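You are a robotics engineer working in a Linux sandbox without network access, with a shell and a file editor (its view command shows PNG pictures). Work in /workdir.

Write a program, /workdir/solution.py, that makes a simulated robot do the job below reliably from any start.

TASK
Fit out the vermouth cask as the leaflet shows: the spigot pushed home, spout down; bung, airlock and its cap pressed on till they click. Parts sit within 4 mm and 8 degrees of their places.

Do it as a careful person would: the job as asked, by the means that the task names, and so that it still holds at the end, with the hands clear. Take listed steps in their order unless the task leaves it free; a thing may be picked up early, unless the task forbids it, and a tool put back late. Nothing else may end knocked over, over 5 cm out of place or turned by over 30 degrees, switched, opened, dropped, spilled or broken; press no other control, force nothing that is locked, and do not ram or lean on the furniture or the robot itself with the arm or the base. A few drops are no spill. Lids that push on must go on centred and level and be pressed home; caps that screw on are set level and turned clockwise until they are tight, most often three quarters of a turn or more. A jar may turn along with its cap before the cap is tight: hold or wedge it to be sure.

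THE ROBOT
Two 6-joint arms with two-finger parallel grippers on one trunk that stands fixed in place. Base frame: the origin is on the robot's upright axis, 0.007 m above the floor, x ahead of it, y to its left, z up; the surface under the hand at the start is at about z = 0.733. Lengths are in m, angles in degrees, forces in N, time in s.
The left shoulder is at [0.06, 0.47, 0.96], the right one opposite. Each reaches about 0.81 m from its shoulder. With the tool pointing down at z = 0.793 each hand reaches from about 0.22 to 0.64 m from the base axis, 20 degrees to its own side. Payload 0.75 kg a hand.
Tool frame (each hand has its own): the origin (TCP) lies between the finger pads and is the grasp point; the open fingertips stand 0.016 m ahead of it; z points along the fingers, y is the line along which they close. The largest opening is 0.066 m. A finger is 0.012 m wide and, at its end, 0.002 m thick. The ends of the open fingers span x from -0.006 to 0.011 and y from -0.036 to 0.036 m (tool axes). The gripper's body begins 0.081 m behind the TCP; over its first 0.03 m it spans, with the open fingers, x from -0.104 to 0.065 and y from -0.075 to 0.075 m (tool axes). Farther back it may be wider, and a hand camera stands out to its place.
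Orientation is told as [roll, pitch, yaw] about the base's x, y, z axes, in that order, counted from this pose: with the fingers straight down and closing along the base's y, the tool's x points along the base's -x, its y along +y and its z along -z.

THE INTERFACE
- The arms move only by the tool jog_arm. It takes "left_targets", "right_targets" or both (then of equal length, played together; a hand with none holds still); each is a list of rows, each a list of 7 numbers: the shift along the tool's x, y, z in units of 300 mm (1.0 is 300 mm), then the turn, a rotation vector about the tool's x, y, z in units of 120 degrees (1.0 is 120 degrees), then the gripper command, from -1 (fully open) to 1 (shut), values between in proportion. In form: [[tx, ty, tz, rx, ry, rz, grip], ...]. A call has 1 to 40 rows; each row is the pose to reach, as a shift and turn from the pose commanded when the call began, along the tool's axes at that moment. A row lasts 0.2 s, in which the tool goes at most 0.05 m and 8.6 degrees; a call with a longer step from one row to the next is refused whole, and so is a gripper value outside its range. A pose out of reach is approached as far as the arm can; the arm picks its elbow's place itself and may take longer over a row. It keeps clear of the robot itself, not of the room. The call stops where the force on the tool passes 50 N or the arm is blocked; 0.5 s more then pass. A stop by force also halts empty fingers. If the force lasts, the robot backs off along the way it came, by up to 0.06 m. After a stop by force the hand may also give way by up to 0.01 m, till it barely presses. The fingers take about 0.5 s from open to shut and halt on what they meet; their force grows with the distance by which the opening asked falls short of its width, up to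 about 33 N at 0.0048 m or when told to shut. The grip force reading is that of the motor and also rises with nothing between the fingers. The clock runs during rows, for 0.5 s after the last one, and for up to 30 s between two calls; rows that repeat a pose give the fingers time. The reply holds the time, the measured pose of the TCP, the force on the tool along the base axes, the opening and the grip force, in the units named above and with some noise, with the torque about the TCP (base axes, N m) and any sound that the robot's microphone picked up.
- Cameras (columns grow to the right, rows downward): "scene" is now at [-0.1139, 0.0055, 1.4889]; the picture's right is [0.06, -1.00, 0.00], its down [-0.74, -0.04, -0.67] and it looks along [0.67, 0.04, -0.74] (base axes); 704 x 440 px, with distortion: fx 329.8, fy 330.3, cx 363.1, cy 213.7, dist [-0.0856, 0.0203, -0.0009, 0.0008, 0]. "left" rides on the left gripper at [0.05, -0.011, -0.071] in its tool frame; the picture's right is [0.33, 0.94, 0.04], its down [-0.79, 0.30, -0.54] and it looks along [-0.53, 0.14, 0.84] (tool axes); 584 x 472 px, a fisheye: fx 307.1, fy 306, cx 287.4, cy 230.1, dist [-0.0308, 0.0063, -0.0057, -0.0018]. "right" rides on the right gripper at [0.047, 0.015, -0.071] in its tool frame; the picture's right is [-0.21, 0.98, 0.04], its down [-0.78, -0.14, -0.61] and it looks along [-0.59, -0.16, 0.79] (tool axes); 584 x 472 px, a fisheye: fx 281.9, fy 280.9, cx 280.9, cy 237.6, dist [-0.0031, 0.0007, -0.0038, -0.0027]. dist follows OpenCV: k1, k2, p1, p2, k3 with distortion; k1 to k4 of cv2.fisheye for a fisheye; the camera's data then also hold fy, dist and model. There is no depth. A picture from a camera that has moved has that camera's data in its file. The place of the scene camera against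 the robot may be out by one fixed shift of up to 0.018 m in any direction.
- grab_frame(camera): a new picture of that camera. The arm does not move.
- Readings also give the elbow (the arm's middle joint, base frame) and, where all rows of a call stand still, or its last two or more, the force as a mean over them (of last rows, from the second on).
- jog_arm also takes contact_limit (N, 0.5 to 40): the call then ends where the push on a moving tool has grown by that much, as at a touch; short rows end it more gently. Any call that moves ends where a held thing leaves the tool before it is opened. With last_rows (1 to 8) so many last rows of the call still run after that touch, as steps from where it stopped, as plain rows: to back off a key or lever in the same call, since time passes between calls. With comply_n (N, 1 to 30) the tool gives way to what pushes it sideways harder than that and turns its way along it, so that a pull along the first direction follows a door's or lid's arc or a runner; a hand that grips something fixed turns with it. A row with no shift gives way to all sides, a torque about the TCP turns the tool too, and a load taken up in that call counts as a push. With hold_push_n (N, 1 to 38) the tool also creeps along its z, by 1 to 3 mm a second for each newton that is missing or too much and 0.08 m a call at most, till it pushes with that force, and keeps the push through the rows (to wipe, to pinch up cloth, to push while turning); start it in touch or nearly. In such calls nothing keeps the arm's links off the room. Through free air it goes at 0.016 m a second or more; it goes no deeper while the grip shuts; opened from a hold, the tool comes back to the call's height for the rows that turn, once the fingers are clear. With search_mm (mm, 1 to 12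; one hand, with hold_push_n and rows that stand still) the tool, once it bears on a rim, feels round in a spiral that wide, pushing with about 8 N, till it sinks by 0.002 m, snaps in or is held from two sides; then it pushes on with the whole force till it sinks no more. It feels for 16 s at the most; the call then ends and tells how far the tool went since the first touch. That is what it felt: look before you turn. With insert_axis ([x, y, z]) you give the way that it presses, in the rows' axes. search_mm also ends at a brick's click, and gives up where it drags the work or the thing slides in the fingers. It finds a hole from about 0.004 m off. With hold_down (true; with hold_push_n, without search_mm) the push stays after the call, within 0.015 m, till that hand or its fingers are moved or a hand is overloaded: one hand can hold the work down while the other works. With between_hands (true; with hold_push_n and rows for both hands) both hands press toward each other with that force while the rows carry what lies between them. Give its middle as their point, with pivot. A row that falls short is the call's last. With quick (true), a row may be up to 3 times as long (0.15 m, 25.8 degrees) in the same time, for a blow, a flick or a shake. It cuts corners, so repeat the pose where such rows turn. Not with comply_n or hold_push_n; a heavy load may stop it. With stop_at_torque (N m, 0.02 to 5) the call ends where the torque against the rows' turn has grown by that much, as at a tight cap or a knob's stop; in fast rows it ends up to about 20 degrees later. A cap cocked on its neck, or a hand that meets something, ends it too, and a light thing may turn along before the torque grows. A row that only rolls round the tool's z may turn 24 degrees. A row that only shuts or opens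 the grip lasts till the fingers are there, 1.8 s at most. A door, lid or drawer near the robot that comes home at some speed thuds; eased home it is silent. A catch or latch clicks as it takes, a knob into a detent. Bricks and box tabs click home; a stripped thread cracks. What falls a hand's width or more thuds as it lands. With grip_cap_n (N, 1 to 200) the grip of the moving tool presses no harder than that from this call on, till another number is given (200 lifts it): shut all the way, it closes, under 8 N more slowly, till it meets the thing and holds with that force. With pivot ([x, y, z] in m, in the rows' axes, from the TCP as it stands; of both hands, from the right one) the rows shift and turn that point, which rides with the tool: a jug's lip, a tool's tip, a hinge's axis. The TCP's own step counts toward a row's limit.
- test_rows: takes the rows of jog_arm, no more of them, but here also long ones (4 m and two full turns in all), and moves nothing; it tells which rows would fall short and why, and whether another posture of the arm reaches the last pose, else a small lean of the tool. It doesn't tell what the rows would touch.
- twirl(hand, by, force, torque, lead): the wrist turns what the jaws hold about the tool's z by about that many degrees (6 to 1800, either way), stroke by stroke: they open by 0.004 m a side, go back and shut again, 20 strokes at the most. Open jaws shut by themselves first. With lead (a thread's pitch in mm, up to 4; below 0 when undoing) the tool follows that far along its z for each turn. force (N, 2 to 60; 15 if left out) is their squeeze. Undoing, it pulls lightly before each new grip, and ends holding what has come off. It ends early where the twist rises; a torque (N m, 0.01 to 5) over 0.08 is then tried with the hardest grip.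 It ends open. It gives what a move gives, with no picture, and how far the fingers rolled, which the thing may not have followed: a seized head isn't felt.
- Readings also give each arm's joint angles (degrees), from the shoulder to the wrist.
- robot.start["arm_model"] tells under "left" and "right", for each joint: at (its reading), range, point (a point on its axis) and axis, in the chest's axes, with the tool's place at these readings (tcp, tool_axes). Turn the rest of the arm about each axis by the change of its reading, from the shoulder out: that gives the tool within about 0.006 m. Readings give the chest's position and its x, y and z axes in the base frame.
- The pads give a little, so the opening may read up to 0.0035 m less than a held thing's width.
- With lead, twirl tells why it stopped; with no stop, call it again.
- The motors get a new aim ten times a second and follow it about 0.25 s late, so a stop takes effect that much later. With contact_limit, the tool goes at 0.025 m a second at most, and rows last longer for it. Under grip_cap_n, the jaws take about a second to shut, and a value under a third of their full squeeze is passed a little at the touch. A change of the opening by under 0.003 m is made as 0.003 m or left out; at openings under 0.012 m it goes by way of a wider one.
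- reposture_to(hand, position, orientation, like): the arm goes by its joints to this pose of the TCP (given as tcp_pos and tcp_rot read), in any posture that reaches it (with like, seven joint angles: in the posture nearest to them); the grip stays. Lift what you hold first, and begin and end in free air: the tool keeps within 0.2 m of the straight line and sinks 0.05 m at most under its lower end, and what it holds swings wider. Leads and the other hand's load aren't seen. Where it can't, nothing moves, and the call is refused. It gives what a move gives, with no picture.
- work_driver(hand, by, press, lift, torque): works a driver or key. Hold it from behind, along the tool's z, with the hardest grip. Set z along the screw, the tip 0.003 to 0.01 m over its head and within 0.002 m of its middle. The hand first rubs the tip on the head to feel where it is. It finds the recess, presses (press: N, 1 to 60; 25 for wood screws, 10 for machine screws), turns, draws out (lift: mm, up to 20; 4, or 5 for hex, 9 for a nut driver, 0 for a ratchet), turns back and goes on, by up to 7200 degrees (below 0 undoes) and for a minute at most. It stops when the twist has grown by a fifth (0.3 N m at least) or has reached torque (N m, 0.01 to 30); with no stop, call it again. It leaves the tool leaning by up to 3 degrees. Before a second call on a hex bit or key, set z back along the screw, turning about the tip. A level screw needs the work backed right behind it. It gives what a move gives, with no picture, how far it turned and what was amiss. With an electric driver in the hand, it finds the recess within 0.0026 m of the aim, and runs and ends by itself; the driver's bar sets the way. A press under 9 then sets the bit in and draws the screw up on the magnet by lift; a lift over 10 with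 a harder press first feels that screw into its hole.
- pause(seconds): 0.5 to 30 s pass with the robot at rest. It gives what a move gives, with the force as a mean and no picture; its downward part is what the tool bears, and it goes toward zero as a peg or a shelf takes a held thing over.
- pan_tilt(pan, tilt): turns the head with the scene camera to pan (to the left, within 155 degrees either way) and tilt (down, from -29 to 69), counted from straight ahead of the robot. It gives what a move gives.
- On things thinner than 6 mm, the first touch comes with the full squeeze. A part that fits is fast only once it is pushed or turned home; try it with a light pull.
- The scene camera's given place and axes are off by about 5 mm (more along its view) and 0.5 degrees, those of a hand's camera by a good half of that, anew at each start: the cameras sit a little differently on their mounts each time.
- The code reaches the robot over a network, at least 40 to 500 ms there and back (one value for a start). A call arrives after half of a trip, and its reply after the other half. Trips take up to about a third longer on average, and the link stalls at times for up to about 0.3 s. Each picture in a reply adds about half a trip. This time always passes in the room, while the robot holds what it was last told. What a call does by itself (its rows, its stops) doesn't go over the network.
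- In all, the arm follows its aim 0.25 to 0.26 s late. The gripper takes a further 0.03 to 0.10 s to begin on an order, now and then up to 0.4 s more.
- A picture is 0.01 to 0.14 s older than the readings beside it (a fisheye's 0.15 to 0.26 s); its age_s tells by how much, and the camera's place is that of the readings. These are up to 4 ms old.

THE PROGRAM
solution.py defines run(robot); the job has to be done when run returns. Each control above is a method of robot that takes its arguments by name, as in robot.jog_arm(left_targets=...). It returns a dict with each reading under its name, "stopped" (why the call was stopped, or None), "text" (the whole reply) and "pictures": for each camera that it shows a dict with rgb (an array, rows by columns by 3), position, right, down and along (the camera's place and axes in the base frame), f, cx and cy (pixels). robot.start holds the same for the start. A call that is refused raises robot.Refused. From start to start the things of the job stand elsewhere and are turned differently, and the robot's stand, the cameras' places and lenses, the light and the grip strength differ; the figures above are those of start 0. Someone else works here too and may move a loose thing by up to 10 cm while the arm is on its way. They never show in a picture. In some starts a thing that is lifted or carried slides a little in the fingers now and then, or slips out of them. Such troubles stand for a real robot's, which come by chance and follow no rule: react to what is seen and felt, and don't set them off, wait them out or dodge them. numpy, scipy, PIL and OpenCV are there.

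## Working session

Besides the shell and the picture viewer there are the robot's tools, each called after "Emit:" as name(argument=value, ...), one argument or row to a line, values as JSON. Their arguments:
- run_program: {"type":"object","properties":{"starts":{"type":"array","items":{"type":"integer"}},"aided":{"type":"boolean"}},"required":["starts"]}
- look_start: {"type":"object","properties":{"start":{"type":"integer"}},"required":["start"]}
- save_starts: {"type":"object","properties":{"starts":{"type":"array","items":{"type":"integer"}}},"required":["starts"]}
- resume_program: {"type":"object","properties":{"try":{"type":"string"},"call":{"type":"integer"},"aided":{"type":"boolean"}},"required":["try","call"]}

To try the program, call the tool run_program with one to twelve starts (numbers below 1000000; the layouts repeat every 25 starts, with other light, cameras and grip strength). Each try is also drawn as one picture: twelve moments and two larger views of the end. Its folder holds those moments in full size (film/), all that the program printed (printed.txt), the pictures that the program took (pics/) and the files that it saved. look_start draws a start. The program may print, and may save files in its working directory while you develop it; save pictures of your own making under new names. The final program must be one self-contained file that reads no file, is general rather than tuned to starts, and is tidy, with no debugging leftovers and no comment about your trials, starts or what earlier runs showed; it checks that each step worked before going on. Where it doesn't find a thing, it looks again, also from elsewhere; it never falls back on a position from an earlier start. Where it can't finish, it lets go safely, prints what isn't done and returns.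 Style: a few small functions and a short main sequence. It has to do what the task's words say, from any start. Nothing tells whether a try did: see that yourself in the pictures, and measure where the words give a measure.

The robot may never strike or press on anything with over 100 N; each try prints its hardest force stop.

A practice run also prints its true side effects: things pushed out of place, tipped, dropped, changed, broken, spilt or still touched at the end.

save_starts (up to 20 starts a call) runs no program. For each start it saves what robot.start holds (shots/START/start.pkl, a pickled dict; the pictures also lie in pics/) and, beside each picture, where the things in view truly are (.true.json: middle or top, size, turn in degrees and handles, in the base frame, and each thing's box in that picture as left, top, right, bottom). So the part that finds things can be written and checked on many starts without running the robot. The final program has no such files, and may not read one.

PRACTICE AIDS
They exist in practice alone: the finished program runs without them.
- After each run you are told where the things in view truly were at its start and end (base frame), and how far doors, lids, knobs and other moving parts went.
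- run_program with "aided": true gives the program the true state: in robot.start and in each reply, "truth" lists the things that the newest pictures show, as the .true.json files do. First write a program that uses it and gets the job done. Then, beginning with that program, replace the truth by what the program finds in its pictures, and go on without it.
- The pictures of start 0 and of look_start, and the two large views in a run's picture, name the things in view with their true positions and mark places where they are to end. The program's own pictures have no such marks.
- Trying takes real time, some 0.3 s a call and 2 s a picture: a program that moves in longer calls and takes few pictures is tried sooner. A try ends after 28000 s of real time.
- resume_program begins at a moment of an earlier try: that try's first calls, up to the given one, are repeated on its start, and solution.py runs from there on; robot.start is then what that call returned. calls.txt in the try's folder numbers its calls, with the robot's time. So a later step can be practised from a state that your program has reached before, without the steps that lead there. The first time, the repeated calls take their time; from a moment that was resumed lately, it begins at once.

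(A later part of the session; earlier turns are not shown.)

```bash
cd /workdir && sed -n 1020,1512p solution.py
```

```text
    return min(options, key=lambda option: option[0])


def table_places(scene, thing):
    """For each of a part's stances, its usual one first, poses in which it could be set down."""
    for stance in sorted(stances(thing), key=lambda stance: round(abs(stance[2, 2] - PARTS[thing.name].stands))):
        yaws = [0] if thing.shape.turns == ROUND and abs(stance[2, 2]) > .99 else AROUND[::4]
        yield [pose(spot, yaw * Z) @ stance for spot, yaw in product(scene.free_spots(thing), yaws)]


def first_leg(scene, thing, family, stopovers, limit):
    """Start and end of the first leg on the easiest way to the seat, and whether that leg gets there.

    Sets of stopovers are added until a way is within the limit. A part that is not round may go in askew."""
    part, seat, nodes, tolls = PARTS[thing.name], scene.seat(thing), [], []

    def add(places, toll, pressed=False):
        nodes.append([rate_stop(arm, thing, family, places, scene.around(thing), pressed) for arm in scene.arms])
        tolls.append(toll)

    add(lifting(thing.pose), 0)
    rolls = [0] if thing.shape.turns == ROUND else np.arange(-90, 91, 15) * DEG
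    for roll in rolls:
        add(lifting(seat @ spin(Z, roll), (part.depth + 15) * seat[:3, 2]), 2 * bool(roll) + 2 * abs(roll), part.snaps)
    for places in stopovers:
        for place in places:
            add(lifting(place), 4)
        costs = np.array([np.r_[left.cost, right.cost] for left, right in nodes])
        legs = np.array([(costs + row).min(1) + tolls for row in costs])
        totals, previous = sparse.csgraph.dijkstra(legs, indices=0, return_predecessors=True)
        goal = end = 1 + totals[1:1 + len(rolls)].argmin()
        if totals[goal] < limit:
            while previous[end]:
                end = previous[end]
            return *easiest(zip(nodes[0], nodes[end]))[1:], end == goal


def plan_carry(scene, thing):
    """A leg straight to the seat if there is an easy one, else the first of a way over the table."""
    for attempt in range(15):
        if leg := first_leg(scene, thing, grasps(scene, thing, odd=attempt > 0), [[]], 11):
            return leg
    for family in (ease_of_taking(scene, thing)[1], grasps(scene, thing, odd=True)):
        if leg := first_leg(scene, thing, family, table_places(scene, thing), np.inf):
            return leg
    raise Setback(f'no hand can take the {thing.name} to its seat')


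def easiest(legs):
    """Cost, start and end of the easiest of some legs, each a pair of stops, with its best grasp."""
    options = [(np.inf, None, None)]
    for start, end in legs:
        grasp = (start.cost + end.cost).argmin()
        options.append((start.cost[grasp] + end.cost[grasp], start[grasp], end[grasp]))
    return min(options, key=lambda option: option[0])


def plan_aside(scene, thing, later):
    """Start and end of a leg to a place on the table that is in the open now and in the later scene, if there is one."""
    family, things = ease_of_taking(scene, thing)[1], scene.around(thing)
    starts = [rate_stop(arm, thing, family, lifting(thing.pose), things) for arm in scene.arms]
    for places in table_places(later, thing):
        cost, *leg = easiest((start, rate_stop(start.arm, thing, family, lifting(place), things + later.around(thing)))
                             for start, place in product(starts, places))
        if cost < np.inf:
            return leg


def plan_shift(scene, thing, place, pressed=False):
    """Start and end of a leg that slides or turns a thing towards a place, as far as one grasp allows."""
    things, family, way = scene.around(thing), grasps(scene, thing), glide(thing.pose, nearest_alike(place, thing), 40)
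    for count in range(len(way), 0, -1):
        places = [thing.pose, *way[:count]]
        cost, *leg = easiest((rate_stop(arm, thing, family, places, things, pressed),
                              rate_stop(arm, thing, family, places[::-1], things)) for arm in scene.arms)
        if cost < (25 if count > 1 else np.inf):
            return leg
    raise Setback(f'no hand can shift the {thing.name}')


# --------------------------------------------------------------------------- the scene

VIEWPOINTS = np.array([  # for the left hand: place, lean about x and y, and yaw; the right hand mirrors them
    (240, 300, 1060, 0, 15, -20), (220, 60, 1030, 0, 0, 0), (250, 120, 1050, -20, 15, 70), (420, 120, 1080, -10, 0, 50),
    (520, 260, 1080, 0, 0, -75), (500, 420, 1080, 15, -15, -150), (360, 500, 1080, -15, -25, -100),
    (280, 500, 1070, 25, 15, -10)])
PARKED = (260, 420, 1070, 0, 0, 0)
SOUGHT = {'block': (BLOCK, 'wood'), 'rest': (REST, 'dark'),
          **{name: (PARTS[name].shape, PARTS[name].colour) for name in sorted(PARTS, key='airlock'.__eq__)}}
SEEN, FAINT = .3, {'airlock': .2, 'float': .2}  # the share of its outline that a thing must show
LIMITS = np.array([9, 4, 8 * DEG, 7 * DEG])


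class Scene:
    """The arms, where everything is, and which parts are fitted."""

    def __init__(self, robot):
        self.arms = [Arm(robot, 'left'), Arm(robot, 'right')]
        self.things, self.fitted, self.snapped, self.corrected, self.letdowns = {}, set(), set(), [], []
        self.table_top, self.cask_place = None, None

    def around(self, thing=None):
        return [PLATFORM] + [other for other in self.things.values() or [UNSEEN] if other is not thing]

    def imagine(self, names, drawn_out=0):
        """The scene as it would be with these parts fitted and the cask so far in front of its place."""
        other = copy(self)
        other.things = {**self.things, 'cask': replace(self.things['cask'], pose=self.cask_place @ pose(-drawn_out * X))}
        for name in names:
            other.things[name] = replace(self.things[name], pose=other.seat(self.things[name]))
        return other

    def seat(self, thing):
        part = PARTS[thing.name]
        return self.things[part.host].pose @ pose(part.seat[:3, 3] * (thing.scale - 1)) @ part.seat

    def misfit(self, thing):
        """How far a part is from home: sideways, outward, in tilt and in roll."""
        off = twist(inv(nearest_alike(self.seat(thing), thing)) @ thing.pose)
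        return np.array([norm(off[:2]), off[2], norm(off[3:5]), abs(off[5])])

    def in_seat(self, thing):
        part = PARTS.get(thing.name)
        return part and (np.abs(self.misfit(thing)) < [6, part.depth * thing.scale - 2, 25 * DEG, np.inf]).all()

    def is_home(self, thing):
        """Half of the limits is aimed for; a part gets more of them once it is fitted, or as it is corrected."""
        share = min(.9, .5 + .06 * self.corrected.count(thing) + .15 * (thing in self.fitted))
        return thing in self.snapped if PARTS[thing.name].snaps else (np.abs(self.misfit(thing)) < share * LIMITS).all()

    def undone(self):
        return [name for name in PARTS if name not in self.things or not self.is_home(self.things[name])]

    def free_spots(self, thing):
        """Roomy places all over the table, well away from its edges."""
        spots = PLAN[::5, ::5].reshape(-1, 3) + self.things['table'].pose[:3, 3]
        spots = spots[overhang(spots, self.table_top) < -thing.shape.radius - 50]
        room = np.min([other.distance(spots + height * Z, 100) for other in self.around(thing) if other.name != 'table'
                       for height in (5, 50)], axis=0)
        while room.max() > thing.shape.radius + 10:
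            yield spots[room.argmax()]
            room[norm(spots - spots[room.argmax()], axis=1) < 70] = 0

    def room_for_cask(self, drawn_out):
        cask = self.imagine([], drawn_out).things['cask']
        others = [thing for thing in self.things.values() if thing.name in SOUGHT and thing not in self.fitted]
        return cask.place(BOARD)[:, 0].min() > 180 and all(cask.distance(other.place(other.shape.inside)).min() > 6 for other in others)

    def hover(self, arm, viewpoint):
        x, y, z, roll, pitch, yaw = viewpoint * np.tile([1, arm.sign], 3)
        tool = pose((x, y, z), (roll * DEG, pitch * DEG, 0)) @ spin(Z, yaw * DEG) @ FINGERS_DOWN
        if norm((tool - arm.tool)[:3, 3]) > 20:
            for posture in arm.postures(pose(np.outer(range(0, 100, 20), Z)) @ tool)[0]:
                if posture[2] > JOINT_RANGE[0, 2] and clearance(arm, posture[None], OPEN, self.around())[0] > 15:
                    return self.move(arm, posture)

    def move(self, arm, posture):
        arm.reset_aim()
        arm.follow(route(arm, posture, self.around(arm.load)))

    def travel(self, arm, posture):
        self.hover(self.arms[arm is self.arms[0]], PARKED)
        self.move(arm, posture)

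    def survey(self, scatter):
        """Pictures from all over the table; with scatter, from fresh places."""
        views = []
        for arm, other in (self.arms, self.arms[::-1]):
            self.hover(other, PARKED)
            for viewpoint in VIEWPOINTS:
                self.hover(arm, viewpoint + scatter * DICE.uniform(-1, 1, 6) * [15, 30, 0, 5, 5, 15])
                if arm.grip < OPEN:
                    arm.set_grip(OPEN)
                views.append(arm.look())
        return views

    def take_stock(self, scatter=True):
        """Look over the table and find everything that is not fitted yet."""
        views = self.survey(scatter)
        if self.things:
            self.update(self.things['cask'], find_cask(views).pose)
        else:
            self.get_bearings(views)
        cask = self.things['cask']
        self.update(cask, self.spot_cask(views))
        known = [PLATFORM, cask, self.things['leaflet'], *self.fitted]
        chart = Chart(views, cask.pose[2, 3], known)
        self.table_top = chart.find_table(cask)
        for name, (shape, colour) in SOUGHT.items():
            thing = self.things.get(name) or Thing(name, shape, np.eye(4), cask.scale)
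            if thing not in known:
                best = best_views(thing, views, known)
                seated = name in self.things and self.in_seat(thing)
                met, place = self.search_seated(thing, best) if seated else search(thing, best, known, (2, 2, 1, 1, 1, 6))
                if met < 1.6 * SEEN:
                    met, place = unless_clearly((met if seated else 0, place), find(thing, colour, chart, views, known))
                if met > FAINT.get(name, SEEN):
                    self.things[name], thing.pose = thing, place
                    chart.erase(thing)
                    known.append(thing)
                elif name in PARTS:
                    raise Setback(f'the {name} was not found')

    def get_bearings(self, views):
        """Calibrate the arms, and find the cask, the table under it and the leaflet."""
        calibrate(self.arms, views, np.geomspace(.08, .006, 10))
        spots = calibrate(self.arms, views, np.geomspace(.01, .003, 6))
        cask = find_cask(views)
        leaflet = find_leaflet(spots, views, cask)
        calibrate(self.arms, views, np.geomspace(.006, .003, 4), [cask, leaflet])
        self.things = {'cask': cask, 'leaflet': leaflet, 'table': Thing('table', TABLE, pose(cask.pose[2, 3] * Z))}
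        self.cask_place = cask.pose

    def riders(self, host):
        """The host and the parts that it carries."""
        found = [host]
        for thing in map(self.things.get, PARTS):
            if thing and self.in_seat(thing) and self.things[PARTS[thing.name].host] in found:
                found += [thing] * all(arm.load is not thing for arm in self.arms)
        return found

    def update(self, host, place):
        change = place @ inv(host.pose)
        for thing in self.riders(host):
            thing.pose = change @ thing.pose

    def spot_cask(self, views, least=SEEN):
        """The pose of the cask in the views; its last one if they show too little of it."""
        cask, table = self.things['cask'], self.things['table'].pose
        level = table @ nudge(twist(inv(table) @ cask.pose) * [1, 1, 0, 0, 0, 1])
        met, place = search(replace(cask, pose=level), views, self.around(), (3, 3, .4, .2, .2, 1), tries=6)
        if met < least and sum(len(scan_edges(cask, view, self.around(), table)[0]) for view in views) > 30:
            raise Setback('the cask is not where it was')
        return place if met > .45 else cask.pose

    def search_seated(self, thing, views):
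        """Search for a part in its seat, where it is mostly right home but may have been jolted."""
        sight = views, [other for other in self.around() if other not in self.riders(thing)]
        met, place = unless_clearly(search(thing, *sight, (1, 1, 2, 1.5, 1.5, 15), thing.pose, 12),
                                    search(thing, *sight, (3, 3, 4, 10, 10, 35), thing.pose, 30 * (thing.shape.turns < ROUND) + 2))
        off = twist(inv(self.seat(thing)) @ place)
        sunk = replace(thing, pose=self.seat(thing) @ nudge(off * [.5, .5, 0, 0, 0, 1]))
        return unless_clearly(search(sunk, *sight, (1, 1, .3, .7, .7, 3), sunk.pose, 6), (met * (off[2] > -2), place))

    def watch(self, view, thing):
        """Bring the pose of a part up to date, in the hand, in its seat or on the table."""
        if thing is view.arm.load:
            met, place = search_held(thing, view, self.around())
        elif self.in_seat(thing):
            met, place = self.search_seated(thing, [view])
        else:
            met, place = search_lying(thing, [view], self.around(), self.things['table'].pose[2, 3], (6, 6, 1, 1.5, 1.5, 8))
        if met < FAINT.get(thing.name, SEEN):
            self.fitted.discard(thing)
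            raise Setback(f'the {thing.name} is not where it should be')
        self.update(thing, place)
        if thing is view.arm.load:
            view.arm.grasp = inv(view.arm.tool) @ place
# ----------------------------------------------------------------------------- handling

def inspect(scene, arm, thing):
    """Look at a part at the cask, and at what it sits on unless that is fast."""
    view = arm.look()
    scene.update(scene.things['cask'], scene.spot_cask([view]))
    if thing.name == 'handle':
        scene.watch(view, scene.things['spigot'])
    scene.watch(view, thing)


def visit(scene, thing, stop):
    """Bring the open hand up to a part, and look at it from there."""
    stop.arm.set_grip(stop.width + PLAY)
    scene.travel(stop.arm, stop.backed_off)
    if scene.in_seat(thing):
        return inspect(scene, stop.arm, thing)
    view = stop.arm.look()
    scene.spot_cask([view], least=.2)
    scene.watch(view, thing)


def take(scene, thing, stop):
    arm, tool = stop.arm, thing.pose @ stop.tool
    scene.fitted.discard(thing)
    arm.line(tool @ pose(-25 * Z))
    arm.settle(tool)
    if norm((arm.tool - tool)[:3, 3]) < 5:
        arm.set_grip(0)
    if not stop.width / 2 < arm.width < stop.width + 4:
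        let_go(arm)
        raise Setback(f'the {arm.side} hand missed the {thing.name}')
    arm.load, arm.grasp, arm.heard_click = thing, inv(arm.tool) @ thing.pose, False


def let_go(arm):
    arm.load = None
    arm.set_grip(arm.width + 4.5)
    arm.set_grip(arm.width + PLAY - 3)
    arm.line(arm.tool @ pose(-BACK_OFF * Z), 8)


def hold_at(arm, place):
    """The tool pose that brings the arm's load to a place."""
    return nearest_alike(place, arm.load) @ inv(arm.grasp)


def set_down(scene, thing, stop):
    arm = stop.arm
    scene.travel(arm, stop.lifted)
    with suppress(Setback):
        scene.watch(arm.look(), thing)
    arm.settle(hold_at(arm, pose(5 * Z) @ stop.place))
    arm.line(hold_at(arm, pose(-1 * Z) @ stop.place), 2)
    let_go(arm)
    scene.watch(arm.look(), thing)


def insert(scene, thing, stop):
    """Line a held part up with its seat by sight, ease it in and take it home."""
    arm, part, roll = stop.arm, PARTS[thing.name], inv(scene.seat(thing)) @ stop.place
    mouth = part.depth * thing.scale
    scene.travel(arm, stop.lifted)
    inspect(scene, arm, thing)
    for aside in (0 * X, 0 * X, 0 * X, X, Y, -X, -Y):
        arm.line(hold_at(arm, scene.seat(thing) @ roll @ pose(aside + (mouth + 7) * Z)), 5)
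        inspect(scene, arm, thing)
        arm.settle(hold_at(arm, scene.seat(thing) @ roll @ pose(aside + (mouth + 3) * Z)))
        arm.line(hold_at(arm, scene.seat(thing) @ roll @ pose(aside + max(mouth - 8, 1) * Z)), 2)
        if part.snaps and not scene.in_seat(thing):
            arm.push(-8 * Z, arm.grasp[:3, 3])
        inspect(scene, arm, thing)
        if scene.in_seat(thing):
            return push_home(scene, arm, scene.seat(thing) @ roll)
        if part.host in scene.undone():
            break
    raise Setback(f'the {thing.name} does not go in')


def press(scene, arm, thing, point):
    """With a point of the tool, bear down on a part until it clicks or the fingers slide; let go and check it."""
    with suppress(Setback):
        for force in range(6, 45, 6):
            if not arm.heard_click and apply(arm.tool_at(arm.goal) - arm.tool, point)[2] < 5:
                arm.push(-force * Z, point)
        arm.push(0 * Z)
    let_go(arm)
    if arm.heard_click:
        scene.snapped.add(thing)
    inspect(scene, arm, thing)
    if thing in scene.snapped:
        thing.pose = scene.seat(thing)


def press_on_top(scene, arm, thing):
    """Press a part on with the fingertips, which does not depend on the strength of the grip."""
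    tip = min(FINGER[:4] * [1, 0, 1], key=lambda corner: apply(arm.tool, corner)[2])
    tool = pose(thing.place(thing.shape.corners.max(0) * Z) - apply(arm.tool, tip)) @ arm.tool
    arm.line(pose(12 * Z) @ tool)
    arm.set_grip(18 * thing.scale)
    arm.settle(pose(4 * Z) @ tool)
    arm.heard_click = False
    arm.line(tool, 2)
    press(scene, arm, thing, tip)


def push_home(scene, arm, place):
    """Slide the load to its place, press it on if it is of that kind, let go and check it.

    The spigot shifts easily, so the handle serves to push it home once more."""
    thing, spigot = arm.load, scene.things['spigot']
    if PARTS[thing.name].snaps:
        arm.line(hold_at(arm, place), 3)
        return press(scene, arm, thing, arm.grasp[:3, 3])
    place = place @ pose((-1.5 if thing is spigot else 1) * Z)
    arm.line(hold_at(arm, place), 3)
    if thing.name == 'handle':
        place = scene.seat(spigot) @ pose((-1.5, 0, -3)) @ inv(spigot.pose) @ place
        arm.line(hold_at(arm, place), 2)
        spigot.pose = scene.seat(spigot)
    arm.settle(hold_at(arm, place), 2)
    let_go(arm)
    inspect(scene, arm, thing)


def carry(scene, thing, start, end, to_seat=False):
    """Take a part to its seat or to a place on the table; if that fails, put it back."""
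    arm = start.arm
    try:
        visit(scene, thing, start)
        take(scene, thing, start)
        arm.line(pose(LIFT * Z) @ arm.tool)
        (insert if to_seat else set_down)(scene, thing, end)
    except Setback:
        scene.letdowns.append((thing, start.tool))
        if arm.load and arm.width > start.width / 2 and not scene.in_seat(thing):
            set_down(scene, thing, start)
        raise


def correct(scene, thing, slack=np.inf):
    """Set right a part that is in its seat but not home, or that stands out by more than the slack.

    The spigot is taken by the handle once that is in."""
    held = scene.riders(thing)[-1] if thing.name == 'spigot' else thing
    start, end = plan_shift(scene, held, scene.seat(held), PARTS[held.name].snaps)
    aim = inv(scene.seat(held)) @ end.place
    visit(scene, held, start)
    if not scene.is_home(thing) or scene.misfit(thing)[1] > slack:
        scene.corrected.append(thing)
        if thing.name in ('bung', 'cap') and (scene.misfit(thing) < .7 * LIMITS).all() and scene.corrected.count(thing) % 2:
            return press_on_top(scene, start.arm, thing)
        take(scene, held, start)
        scene.watch(start.arm.look(), held)
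        push_home(scene, start.arm, scene.seat(held) @ aim)


def slide_cask(scene, drawn_out):
    """By its collar, slide the bare cask to so far in front of its place."""
    cask, place = scene.things['cask'], scene.imagine([], drawn_out).things['cask'].pose
    if norm((place - cask.pose)[:3, 3]) > 10 and scene.room_for_cask(drawn_out):
        start, end = plan_shift(scene, cask, place)
        arm, way = start.arm, unit((place - cask.pose)[:3, 3])
        visit(scene, cask, start)
        take(scene, cask, start)
        arm.line(pose(2 * Z) @ arm.tool)
        arm.line(hold_at(arm, pose(2 * Z) @ end.place), 3)
        for force in range(2, 9):
            if (end.place - cask.pose)[:3, 3] @ way > 3:
                arm.push(force * way)
        arm.settle(hold_at(arm, end.place))
        let_go(arm)
        scene.update(cask, scene.spot_cask([arm.look()]))


# ----------------------------------------------------------------------------- the job

def fit_parts(scene):
    """Work on the first part that is not home, until all are."""
    for _ in range(30):
        if not scene.undone():
            return
        thing = scene.things[scene.undone()[0]]
        if scene.in_seat(thing):
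            correct(scene, thing)
        else:
            carry(scene, thing, *plan_carry(scene, thing))
        scene.fitted.update(scene.things[name] for name in PARTS if name not in scene.undone())
    raise Setback('the parts do not stay home')


def bring_out(scene):
    """Move parts into the open that the fitted cask would hem in; if need be, draw it forward meanwhile."""
    for count, name in enumerate(PARTS):
        thing, later = scene.things[name], scene.imagine(list(PARTS)[:count])
        cost = ease_of_taking(later, thing, 1)[0]
        if cost > 6:
            costs = {way: ease_of_taking(scene.imagine([], way), thing, 3)[0] + 2 * bool(way) + way / 20
                     for way in range(0, 91, 15) if not way or scene.room_for_cask(way)}
            if min(costs.values()) < cost - 1:
                slide_cask(scene, min(costs, key=costs.get))
                if leg := plan_aside(scene, thing, later):
                    carry(scene, thing, *leg)
    slide_cask(scene, 0)


def assemble(scene):
    if not scene.fitted:
        bring_out(scene)
    fit_parts(scene)
    correct(scene, scene.things['spigot'], slack=1)  # pressing the other parts on can shake it loose
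    fit_parts(scene)


def clear_hands(scene):
    for arm in scene.arms:
        with suppress(Setback):
            holding, arm.load = arm.load and arm.width > 3, None
            if holding:
                let_go(arm)
            scene.hover(arm, PARKED)


def run(robot):
    scene = Scene(robot)
    for attempt in range(12):
        try:
            scene.take_stock(scatter=attempt > 0)
            assemble(scene)
            break
        except (Setback, ValueError) as reason:
            print('Looking again, because', reason)
        finally:
            clear_hands(scene)
    print('Not fitted: ' + ', '.join(scene.undone()) if scene.undone() else 'All parts are fitted.')
```

```bash
cd /workdir/runs/050_start813; head -5 calls.txt | cut -c1-200; grep -n "grab" calls.txt | awk '{print $0}' | cut -c1-80 | sed -n '1,3p'; ls pics | head -5; cat /workdir/dev/tail.py
```

```text
1 0.8 s reposture_to
2 1.7 s reposture_to
3 2.5 s reposture_to
4 6.8 s jog_arm
5 7.6 s reposture_to
7:7 11.6 s grab_frame
10:10 17.1 s grab_frame
13:13 23.1 s grab_frame
000_left.json
000_left.png
000_right.json
000_right.png
000_scene.json


# ---- dev recorder
import pickle as _pk, time as _tm, traceback as _tb, os as _os
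np.set_printoptions(precision=1,suppress=True,linewidth=220)
_LOG=open('log.txt','w',1);_ST={'n':0,'pic':0,'t':0,'ims':[],'rec':[],'sum':[]};_D=np.repeat([1,DEG],3)
def _log(*a): print('[%d %.0fs]'%(_ST['n'],_ST['t']),*a,file=_LOG)
class _Rec:
    def __init__(s,r): s.r=r;s.start=r.start;s.Refused=r.Refused
    def __getattr__(s,k):
        def f(**kw):
            _ST['n']+=1
            try: r=getattr(s.r,k)(**kw)
            except s.Refused as e: _log('REFUSED',k,e);raise
            _ST['t']=r.get('t',_ST['t']);ex=[l for l in r['text'].split('\n') if not l.startswith(('left','right','chest','head','t:','stops so far'))]
            if k=='grab_frame':
                _ST['pic']+=1
                for p in r['pictures'].values(): p['no']=_ST['pic'];p['truth']=r.get('truth')
            else:
                _ST['reply']=r
                if ex: _log('   TEXT',k,ex)
            return r
        return f
def _crop(view,t,screens,label,n=240):
    c=t.middle;half=t.shape.radius*1.35;z=unit(c-view.eye);x=unit(np.cross(z,Z+1e-3*X));y=np.cross(z,x);g=np.linspace(-half,half,n)
    im=cv2.remap(view.picture['rgb'],view.project(c+g[None,:,None]*x+g[:,None,None]*y).astype(np.float32),None,cv2.INTER_LINEAR)[...,::-1]
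    im=(255*(im/255.)**.75).astype(np.uint8).copy();P,_=t.outline(view.eye);P=P[view.sees(P,[s for s in screens if s.name!=t.name])]
    r=P-view.eye;r=r[r@z>0];r=r/(r@z)[:,None]*norm(c-view.eye)
    for u,v in (np.c_[r@x,r@y]+half)/(2*half)*(n-1):
        if 0<=u<n-1 and 0<=v<n-1: im[int(v):int(v)+2,int(u):int(u)+2]=(0,255,0)
    cv2.putText(im,label,(2,14),0,.45,(0,0,0),3);cv2.putText(im,label,(2,14),0,.45,(255,255,255),1)
    _os.makedirs('w',exist_ok=True);cv2.imwrite('w/%03d_%s.jpg'%(len(_ST['rec'])-1,t.name),im)
def _snap(S): return dict(things={k:(t.pose.copy(),t.scale) for k,t in S.things.items()},fitted=[t.name for t in S.fitted],snapped=[t.name for t in S.snapped],top=S.table_top,place=S.cask_place,call=_ST['n'],
    arms=[{k:(v.copy() if isinstance(v,np.ndarray) else v.name if isinstance(v,Thing) else v) for k,v in vars(a).items() if k!='robot'} for a in S.arms])
def _vw(v): return dict(side=v.arm.side,reading=v.reading,width=v.width,pic={k:x for k,x in v.picture.items() if k!='rgb'})
def _keep(S,kind,views,name=None):
    _ST['rec'].append(None)
    with open('rec.pkl','ab') as f: _pk.dump(dict(_snap(S),kind=kind,name=name,views=[_vw(v) for v in views]),f)
def _wrap(owner,name):
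    def deco(g):
        f=owner[name] if isinstance(owner,dict) else getattr(owner,name)
        w=lambda *a,**k:g(f,*a,**k)
        owner.__setitem__(name,w) if isinstance(owner,dict) else setattr(owner,name,w)
    return deco
@_wrap(globals(),'search')
def _(f,*a,**k): m=f(*a,**k);_ST.setdefault('mets',[]).append(round(float(m[0]),2));return m
@_wrap(Scene,'watch')
def _(f,S,view,t,*a,**k):
    _keep(S,'watch',[view],t.name);P=t.pose.copy();_ST['mets']=[];mode='hand' if t is view.arm.load else 'seat' if S.in_seat(t) else 'table';ax=view.tool@pose(PINCH) if mode=='hand' else P
    try: return f(S,view,t,*a,**k)
    finally:
        _log('  watch#%d'%(len(_ST['rec'])-1),t.name,mode,_ST['mets'],twist(inv(ax)@t.pose@inv(P)@ax)/_D,*(['misfit',twist(inv(nearest_alike(S.seat(t),t))@t.pose)/_D] if t.name in PARTS and S.misfit(t)[0]<15 else []))
        _crop(view,t,S.around(),'%d %s %s'%(len(_ST['rec'])-1,mode,_ST['mets']))
@_wrap(Scene,'spot_cask')
def _(f,S,views,**k):
    c=S.things['cask'];P=Q=c.pose.copy();_ST['mets']=[]
    try: Q=f(S,views,**k);return Q
    finally: _log('  cask',_ST['mets'],twist(inv(P)@Q)/_D)
@_wrap(Scene,'survey')
def _(f,S,*a,**k): V=f(S,*a,**k);_keep(S,'survey',V);_log('survey#%d'%(len(_ST['rec'])-1));return V
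@_wrap(Scene,'take_stock')
def _(f,S,*a,**k):
    _ST['S']=S;old={n:t.middle for n,t in S.things.items()};f(S,*a,**k);_keep(S,'stock',[])
    _log('STOCK#%d'%(len(_ST['rec'])-1),*['%s %s z%.2f;'%(n,t.middle.round(),t.pose[2,2]) for n,t in S.things.items() if n not in old or norm(old[n]-t.middle)>3],'missing',[n for n in SOUGHT if n not in S.things])
def _stop(s): T=s.place@s.tool;return '%s cost %.1f tilt %.0f h %.0f w %.1f at %s q %s'%(s.arm.side,s.cost,np.arccos(-T[2,2]*.99999)/DEG,apply(s.tool,PINCH)[2],s.width,s.place[:3,3].round(),(s.lifted/DEG).round())
for _n in('visit','insert','set_down'):
    @_wrap(globals(),_n)
    def _(f,S,t,s,*a,n=_n):
        _keep(S,n,[],t.name);_log(n.upper()+'#%d'%(len(_ST['rec'])-1),t.name,_stop(s));_ST['sum'].append({'visit':t.name[:3]+s.arm.side[0].upper(),'insert':'>','set_down':'_'}[n]);r=f(S,t,s,*a)
        return r
@_wrap(globals(),'take')
def _(f,S,t,s): f(S,t,s);_log('  width %.1f'%s.arm.width)
def _force(a): r=_ST['reply'];return np.array(r.get(a.side+'_mean force',r[a.side+'_ft_force']))
@_wrap(Arm,'push')
def _(f,a,force,*k):
    f(a,force,*k);S=_ST['S'];t=a.load;_log('  push %.0f'%norm(force),'F',_force(a),*([twist(inv(nearest_alike(S.seat(t),t))@t.pose)/_D] if t and t.name in PARTS else [t.pose[:3,3]] if t else []),'w %.1f'%a.width)
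@_wrap(Arm,'play')
def _(f,a,aims):
    r=dict(side=a.side,aim0=a.aim.copy(),q0=a.reading.copy(),aims=np.array(aims),off=a.offset.copy(),heading=a.heading.copy(),goal=getattr(a,'goal',None),load=a.load and a.load.name,by=[x.name for x in _tb.extract_stack()[-14:-1] if x.name not in('_','<lambda>')])
    try: f(a,aims)
    finally:
        with open('plays.pkl','ab') as g: _pk.dump(dict(r,q=a.reading.copy(),F=_force(a),call=_ST['n']),g)
@_wrap(Arm,'settle')
def _(f,a,tool,*k):
    n=_ST['n'];f(a,tool,*k);_log('  settle',_ST['n']-n,twist(inv(tool)@a.tool)/_D,'F',_force(a))
def _sb(s,*a): Exception.__init__(s,*a);_log('SETBACK',*a,[x.name for x in _tb.extract_stack()[:-1] if x.name not in('_','<lambda>')][-4:],[round(b.width,1) for b in _ST['S'].arms]);_ST['sum'].append('!')
Setback.__init__=_sb
@_wrap(globals(),'run')
def _(f,robot):
    t0=_tm.time()
    try: f(_Rec(robot))
    except Exception: _log(_tb.format_exc());print(_tb.format_exc()[-600:])
    S=_ST.get('S');_keep(S,'end',[]);_log('END',' '.join(_ST['sum']),'fitted',len(S.fitted));print(' '.join(_ST['sum']),'| fitted',len(S.fitted),'| real %.0f cpu %.0f'%(_tm.time()-t0,_tm.process_time()))
```

```bash
cd /workdir/runs/050_start813; grep -i "stop" calls.txt | cut -c1-250; grep "grab" calls.txt | awk '{printf "%s:%s:%s ", $1,$2,$5}' | head -c 6000; ls /workdir/dev
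```

```text
7:11.6: 10:17.1: 13:23.1: 16:28.0: 20:38.7: 24:46.5: 27:51.8: 31:61.6: 36:69.7: 39:75.2: 42:81.1: 45:86.0: 49:96.8: 53:104.6: 56:109.9: 60:119.7: 67:164.0: 81:189.1: 86:206.9: 97:226.9: 103:236.1: 108:247.4: 126:276.8: 133:290.2: 136:295.8: 139:300.5: 142:305.0: 147:317.3: 151:325.5: 154:331.0: 158:341.2: 163:349.6: 166:355.2: 170:361.9: 173:367.0: 174:367.2: 179:383.0: 182:388.1: 186:397.5: 193:441.4: 210:468.4: 217:482.3: 220:487.6: 223:492.8: 226:497.7: 230:507.3: 234:515.7: 237:521.4: 241:531.0: 246:538.8: 249:543.9: 252:549.2: 255:555.0: 260:566.8: 264:574.8: 267:580.1: 271:590.7: 278:634.5: 293:659.2: 300:673.2: 303:678.6: 306:684.3: 309:688.9: 314:700.7: 318:707.7: 321:713.0: 325:722.0: 330:730.5: 333:736.2: 336:741.9: 339:746.4: 343:756.8: 347:763.8: 350:769.3: 354:779.3: 361:823.6: 380:852.7: 385:863.3: 393:881.5: 395:883.7: 400:890.1: 406:898.9: 412:918.5: 421:933.8: 423:936.1: 426:940.5: 432:950.2: 436:957.9: 440:963.5: 447:980.3: 455:998.3: 466:1017.5: 468:1020.5: 471:1025.4: 481:1040.3: 490:1064.7: 498:1083.3: 501:1088.6: 505:1095.6: 508:1100.8: 512:1110.3: 516:1118.5: 519:1123.6: 523:1133.6: 529:1143.9: 532:1148.8: 535:1154.8: 536:1155.0: 537:1155.2: 543:1172.0: 546:1177.4: 550:1185.2: 555:1226.4: 566:1247.2: 572:1259.9: 581:1274.8: 588:1291.5: 591:1296.6: 594:1301.8: 597:1306.3: 598:1306.5: 603:1321.7: 607:1328.5: 611:1337.3: 617:1347.6: 620:1352.1: 624:1359.2: 627:1364.2: 632:1376.4: 636:1383.8: 639:1389.3: 643:1399.1: 650:1444.2: 657:1458.9: 660:1464.2: 664:1471.8: 667:1476.9: 668:1477.1: 673:1491.6: 676:1497.1: 680:1506.5: 685:1514.5: 688:1519.4: 691:1525.2: 694:1530.2: 698:1540.6: 702:1548.5: 705:1553.7: 709:1562.5: 717:1610.6: 725:1630.1: 729:1636.9: 732:1642.2: 735:1646.7: 736:1647.0: 741:1662.8: 744:1667.8: 748:1677.3: 753:1684.9: 756:1690.3: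 759:1695.4: 762:1700.3: 766:1709.9: 770:1718.9: 773:1724.4: 777:1734.0: 784:1775.2: 791:1791.1: 794:1796.4: 797:1802.1: 800:1807.0: 801:1807.2: 806:1823.3: 809:1828.8: 813:1838.9: 818:1847.3: 821:1852.0: 825:1859.0: 828:1863.9: 833:1876.1: 837:1883.5: 840:1889.2: 844:1898.3: 851:1941.2: 858:1956.5: 861:1962.2: 864:1968.1: 867:1972.6: 871:1983.4: 875:1991.0: 878:1995.9: 882:2005.5: 887:2013.5: 890:2018.8: 894:2025.7: 898:2032.5: 903:2044.8: 907:2051.6: 910:2056.5: 914:2066.7: 921:2112.0: 928:2127.6: 932:2134.6: 935:2140.5: 938:2145.6: 942:2156.2: 946:2163.4: 949:2168.7: 953:2178.4: 958:2186.1: 961:2191.4: 964:2196.3: 967:2201.2: 968:2201.4: 973:2216.9: 976:2221.8: 980:2232.8: 988:2281.5: 996:2299.3: 1000:2310.5: 1006:2319.5: 1014:2337.8: 1017:2342.7: 1021:2349.6: 1024:2354.7: 1025:2354.9: 1030:2369.9: 1033:2375.9: 1037:2384.8: 1042:2392.9: 1046:2400.1: 1049:2406.1: 1053:2412.8: 1057:2423.7: 1061:2430.8: 1064:2436.2: 1068:2446.0: 1075:2491.3: __pycache__
a1.py
a2.py
a3.py
a4.py
a5.py
a6.py
a7.py
a8.py
b1.py
b2.py
b3.py
b4.py
b5.py
b6.py
b7.py
b8.py
b9.py
ba.py
build.sh
c1.py
c2.py
c3.py
c4.py
c5.py
c6.py
c7.py
c8.py
cases.pkl
chk.py
chk2.py
closeup_run.py
col.pkl
d1.py
dep.py
dep2.py
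dep3.py
dims.py
e.py
e047.txt
ed.py
edges.pkl
exp.py
exp2.py
exp_brace.py
f1.py
f10.py
f11.py
f12.py
f13.py
f2.py
f3.py
f4.py
f5.py
f6.py
f7.py
f8.py
f9.py
fb.py
fc.py
fc2.py
fc3.py
g.sh
gap.py
h.py
ins.py
k1.py
l.sh
lag.npy
lagfit.py
layouts.pkl
layouts.py
lf.py
lib.py
m0.jpg
m1.jpg
m2.jpg
m3.jpg
mock.py
mont.py
p.py
pl.py
plot.py
pr.py
q1.py
q2.py
q3.py
q4.py
q5.py
q6.py
q7.py
q8.py
sc.py
sp.sh
st.py
stage1.pkl
stage2.pkl
stage3.pkl
stage3_old.pkl
stress.py
stress2.py
sv.py
t.py
tab.py
tail.py
tight.py
tr.py
truths.pkl
truths.py
v.jpg
v2.jpg
w.py
weak.py
why.py
x.py
```

```bash
cd /workdir/runs/050_start813
grep "grab" calls.txt | awk '{print NR, $1,$2}' | egrep " (67|81|86|97|103|108|126|193|210|278|293|361|481|490|555|566|572|581|650|717|784|851|921|988|996|1000|1006|1075) " | tr '\n' ';'; ls pics | sed -n 6,12p; cat pics/001*.json; cat /workdir/dev/mont.py; cat /workdir/dev/x.py
```

```text
17 67 164.0;18 81 189.1;19 86 206.9;20 97 226.9;21 103 236.1;22 108 247.4;23 126 276.8;40 193 441.4;41 210 468.4;58 278 634.5;59 293 659.2;76 361 823.6;95 481 1040.3;96 490 1064.7;113 555 1226.4;114 566 1247.2;115 572 1259.9;116 581 1274.8;133 650 1444.2;150 717 1610.6;167 784 1775.2;184 851 1941.2;201 921 2112.0;218 988 2281.5;219 996 2299.3;220 1000 2310.5;221 1006 2319.5;238 1075 2491.3;000_scene.png
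008_left.json
008_left.png
012_left.json
012_left.png
016_left.json
016_left.png
import sys,cv2,numpy as np
# usage: mont.py out cols scale rot180 files...
out,cols,sc,rot=sys.argv[1],int(sys.argv[2]),float(sys.argv[3]),int(sys.argv[4])
ims=[]
for f in sys.argv[5:]:
    im=cv2.imread(f)
    if rot: im=im[::-1,::-1].copy()
    im=cv2.resize(im,None,fx=sc,fy=sc,interpolation=cv2.INTER_CUBIC if sc>1 else cv2.INTER_AREA)
    cv2.putText(im,f.split('/')[-1][:-4],(3,14),0,.5,(0,255,0),1)
    ims.append(im)
h=max(i.shape[0] for i in ims);w=max(i.shape[1] for i in ims)
M=np.zeros((h*((len(ims)+cols-1)//cols),w*cols,3),np.uint8)
for k,i in enumerate(ims): M[k//cols*h:k//cols*h+i.shape[0],k%cols*w:k%cols*w+i.shape[1]]=i
cv2.imwrite(out,M)
# dev helpers on top of src/*.py
import os;os.environ["OPENBLAS_NUM_THREADS"]="1"
import glob,pickle,sys,os,time
for _f in sorted(glob.glob('/workdir/src/*.py')): exec(compile(open(_f).read(),_f,'exec'))
np.set_printoptions(precision=1,suppress=True,linewidth=200)
LAY=pickle.load(open('/workdir/dev/layouts.pkl','rb'))
def lay_k(n):
    T=LAY[n%25]['truth'];return sum(T['vermouth cask']['size'])*1e3/(278+144+196)
def lay_cask(t,k):
    return pose([t['centre'][0]*1e3,t['centre'][1]*1e3,t['foot_top_z'][0]*1e3],(t['yaw']+90)*DEG*Z)@pose(46*k*X)
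def lay_arms(robot,n):
    A=[Arm(robot,s) for s in('left','right')];L=LAY[n%25]
    for a,x in zip(A,(L['x'][:12],L['x'][36:48])):
        a.errors=np.array([np.zeros(6),x[:6],np.r_[x[6:9]*1e3,x[9:]]])
    return A
def extra(r): return [l for l in r['text'].split('\n') if not l.startswith(('left','right','chest','head','t:'))]

from plot import grid,panel
def old_views(d,calibrated=True):
    V=pickle.load(open('/workdir/'+d+'/V.pkl','rb'));A={};out=[]
    for v in V:
        s=v['side']
        if s not in A:
            a=A[s]=Arm.__new__(Arm);a.side=s;a.sign=1 if s=='left' else -1;a.shoulder=np.array([60,470*a.sign,960.]);x=(v['x'][:12] if s=='left' else v['x'][36:48])*calibrated
            a.errors=np.array([np.zeros(6),x[:6],np.r_[x[6:9]*1e3,x[9:]]]);a.stated_mount=v['M'].copy();a.stated_mount[:3,3]*=1e3;a.held=None;a.grip=66
        a=A[s];a.reading=v['q'];a.width=v['w']*1e3;w=View(a,v['pic']);w.tag=v['tag'];w.truth={t['name']:t for t in v['truth'] or []};w.other=v.get('other');out.append(w)
    return out
def crop(view,c,half,n=300,things=(),screens=(),gamma=.75,dots=True):
    z=unit(c-view.eye);x=unit(np.cross(z,Z+1e-3*X));y=np.cross(z,x);g=np.linspace(-half,half,n)
    im=cv2.remap(view.picture['rgb'],view.project(c+g[None,:,None]*x+g[:,None,None]*y).astype(np.float32),None,cv2.INTER_CUBIC)[...,::-1]
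    im=(255*(im/255.)**gamma).astype(np.uint8).copy()
    for t in things:
        P,_=t.outline(view.eye)
        if t.name!='finger': P=P[view.sees(P,[s for s in screens if s.name!=t.name])]
        r=P-view.eye;r=r[r@z>0];r=r/(r@z)[:,None]*norm(c-view.eye)
        for u,v in (np.c_[r@x,r@y]+half)/(2*half)*(n-1):
            if 0<=u<n-1 and 0<=v<n-1: im[int(v):int(v)+2,int(u):int(u)+2]=(0,255,0)
    return im
NAMES={'vermouth cask':'cask','wooden spigot':'spigot','spigot handle':'handle','copper drip cup':'cup','airlock float':'float','bored bung':'bung','airlock body':'airlock','airlock cap':'cap','fittings block':'block','tap rest':'rest','leaflet':'leaflet'}
def shape_of(n): return globals()[n.upper()]
def lay_world(n):
    E,k,P=pickle.load(open('/workdir/dev/truths.pkl','rb'))[n%25];T={m:Thing(m,shape_of(m),p,k) for m,p in P.items() if m!='leaflet'}
    a,b,c=np.array(LAY[n%25]['truth']['leaflet']['size'])*1e3
    T['leaflet']=Thing('leaflet',Shape(np.r_[box((-a/2,a/2),(-b/2,b/2),(0,8)),box((-a/2,a/2),(b/2-45,b/2),[c])]),P['leaflet'])
    T['table']=Thing('table',Shape(box((0,1e3),(-1e3,1e3),(-50,0))),pose(T['cask'].pose[2,3]*Z));T['platform']=PLATFORM
    return E,T
def lay_views(n):
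    V=old_views(LAY[n]['dir']);E,T=lay_world(n);V[0].arm.errors,V[8].arm.errors=E
    for v in V:v.locate()
    return V,T
def cal_err(V,E,z=745):
    """per arm: rms/max shift (mm) of table points between the present calibration and E, after a common rigid fit"""
    P=np.stack(np.meshgrid(np.arange(200,660,50.),np.arange(-400,500,50.),[z]),-1).reshape(-1,3);A=[];B=[];S=[]
    for v in V:
        C=v.camera_for(E[v.arm.side=='right']);p=P[v.sees(P)&(norm(P-v.eye,axis=1)<550)];r=apply(inv(C),p)@v.camera[:3,:3].T;d=v.eye+r-p;u=unit(r);M=np.eye(3)-u[:,:,None]*u[:,None]
        A.append(M@np.concatenate([np.tile(np.eye(3),(len(p),1,1)),skew(p)],2));B.append(M@d[...,None]);S+=[v.arm.side]*len(p)
    A=np.concatenate(A).reshape(-1,6);B=np.concatenate(B).ravel();e=norm((B-A@np.linalg.lstsq(A,B)[0]).reshape(-1,3),axis=1);S=np.array(S)
    return np.array([[np.sqrt((e[S==s]**2).mean()),e[S==s].max()] for s in('left','right')]).ravel()
def lay_scene(n):
    st=pickle.load(open('/workdir/dev/stage2.pkl','rb'));s3=pickle.load(open('/workdir/dev/stage3.pkl','rb'));V=old_views(LAY[n]['dir'],False)[:16];S=Scene.__new__(Scene);S.arms=[V[0].arm,V[8].arm]
    V[0].arm.errors,V[8].arm.errors=s3[n][0]
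    for v in V:v.locate();v.arm.load=None
    S.things={k:Thing(k,shape_of(k),*p) for k,p in s3[n][1].items()};S.table_top=pickle.load(open('/workdir/dev/edges.pkl','rb'))[n];S.hull=s3[n][2];S.fitted=set();S.snapped=set();S.corrected=[];S.cask_place=S.things["cask"].pose;S.letdowns=[];return S,V
class Run:
    """replay of a recorded run: Run('026_200').at(k) -> scene, views, record"""
    def __init__(s,name):
        s.d=glob.glob('/workdir/runs/'+name.replace('_start','_').replace('_','_start'))[0];s.rec=[];s.name=s.d.split('/')[-1].replace('start','')
        with open(s.d+'/rec.pkl','rb') as f:
            while f.peek(1): s.rec.append(pickle.load(f))
        s.pics=sorted([p for p in glob.glob(s.d+'/pics/*.png') if '/000_' not in p],key=lambda p:int(p.split('/')[-1].split('_')[0]))
    def at(s,k):
        r=s.rec[k];S=Scene.__new__(Scene);S.things={n:Thing(n,shape_of(n),p.copy(),c) for n,(p,c) in r['things'].items()};S.arms=[]
        S.fitted={S.things[n] for n in r['fitted']};S.snapped={S.things[n] for n in r['snapped']};S.corrected=[];S.cask_place=r["place"] if "place" in r else s.rec[1]["things"]["cask"][0];S.letdowns=[];S.table_top=r['top'];V=[]
        for d in r['arms']:
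            a=Arm.__new__(Arm);vars(a).update({k:v.copy() if isinstance(v,np.ndarray) else v for k,v in d.items()});a.load=S.things.get(a.load);S.arms.append(a)
        for v in r['views']:
            a=S.arms[v['side']=='right'];keep=a.reading,a.width;a.reading,a.width=v['reading'],v['width']
            V.append(View(a,dict(v['pic'],rgb=cv2.imread(s.pics[v['pic']['no']-1])[...,::-1].copy())));a.reading,a.width=keep
            V[-1].truth={NAMES.get(t['name']):t for t in v['pic']['truth'] or []}
        return S,V,r
D6=np.repeat([1,DEG],3)
def full(view,S,names=('cask',),gamma=.7):
    im=(255*(view.picture['rgb'][...,::-1]/255.)**gamma).astype(np.uint8).copy()
    for n in names:
        t=S.things[n] if isinstance(n,str) else n;P=t.outline(view.eye)[0];P=P[view.sees(P,[s for s in S.around() if s.name!=t.name])]
        for u,v in view.project(P): im[int(v+.5)-1:int(v+.5)+1,int(u+.5)-1:int(u+.5)+1]=(0,255,0)
    return imcat: 'pics/001*.json': No such file or directory
```

```bash
cd /workdir/runs/050_start813; P=($(ls pics/*.png | grep -v '/000_' | sort -t/ -k2 -n)); echo ${#P[@]}; F=""; for k in 96 113 114 115 116 133 150 167 218 219 220 221; do F="$F ${P[$((k-1))]}"; done; python /workdir/dev/mont.py /workdir/dev/v.jpg 4 .75 1 $F; F=""; for k in 17 18 19 20 21 22 23 40 41 58 59 76; do F="$F ${P[$((k-1))]}"; done; python /workdir/dev/mont.py /workdir/dev/v2.jpg 4 .75 1 $F
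```

```text
238
```

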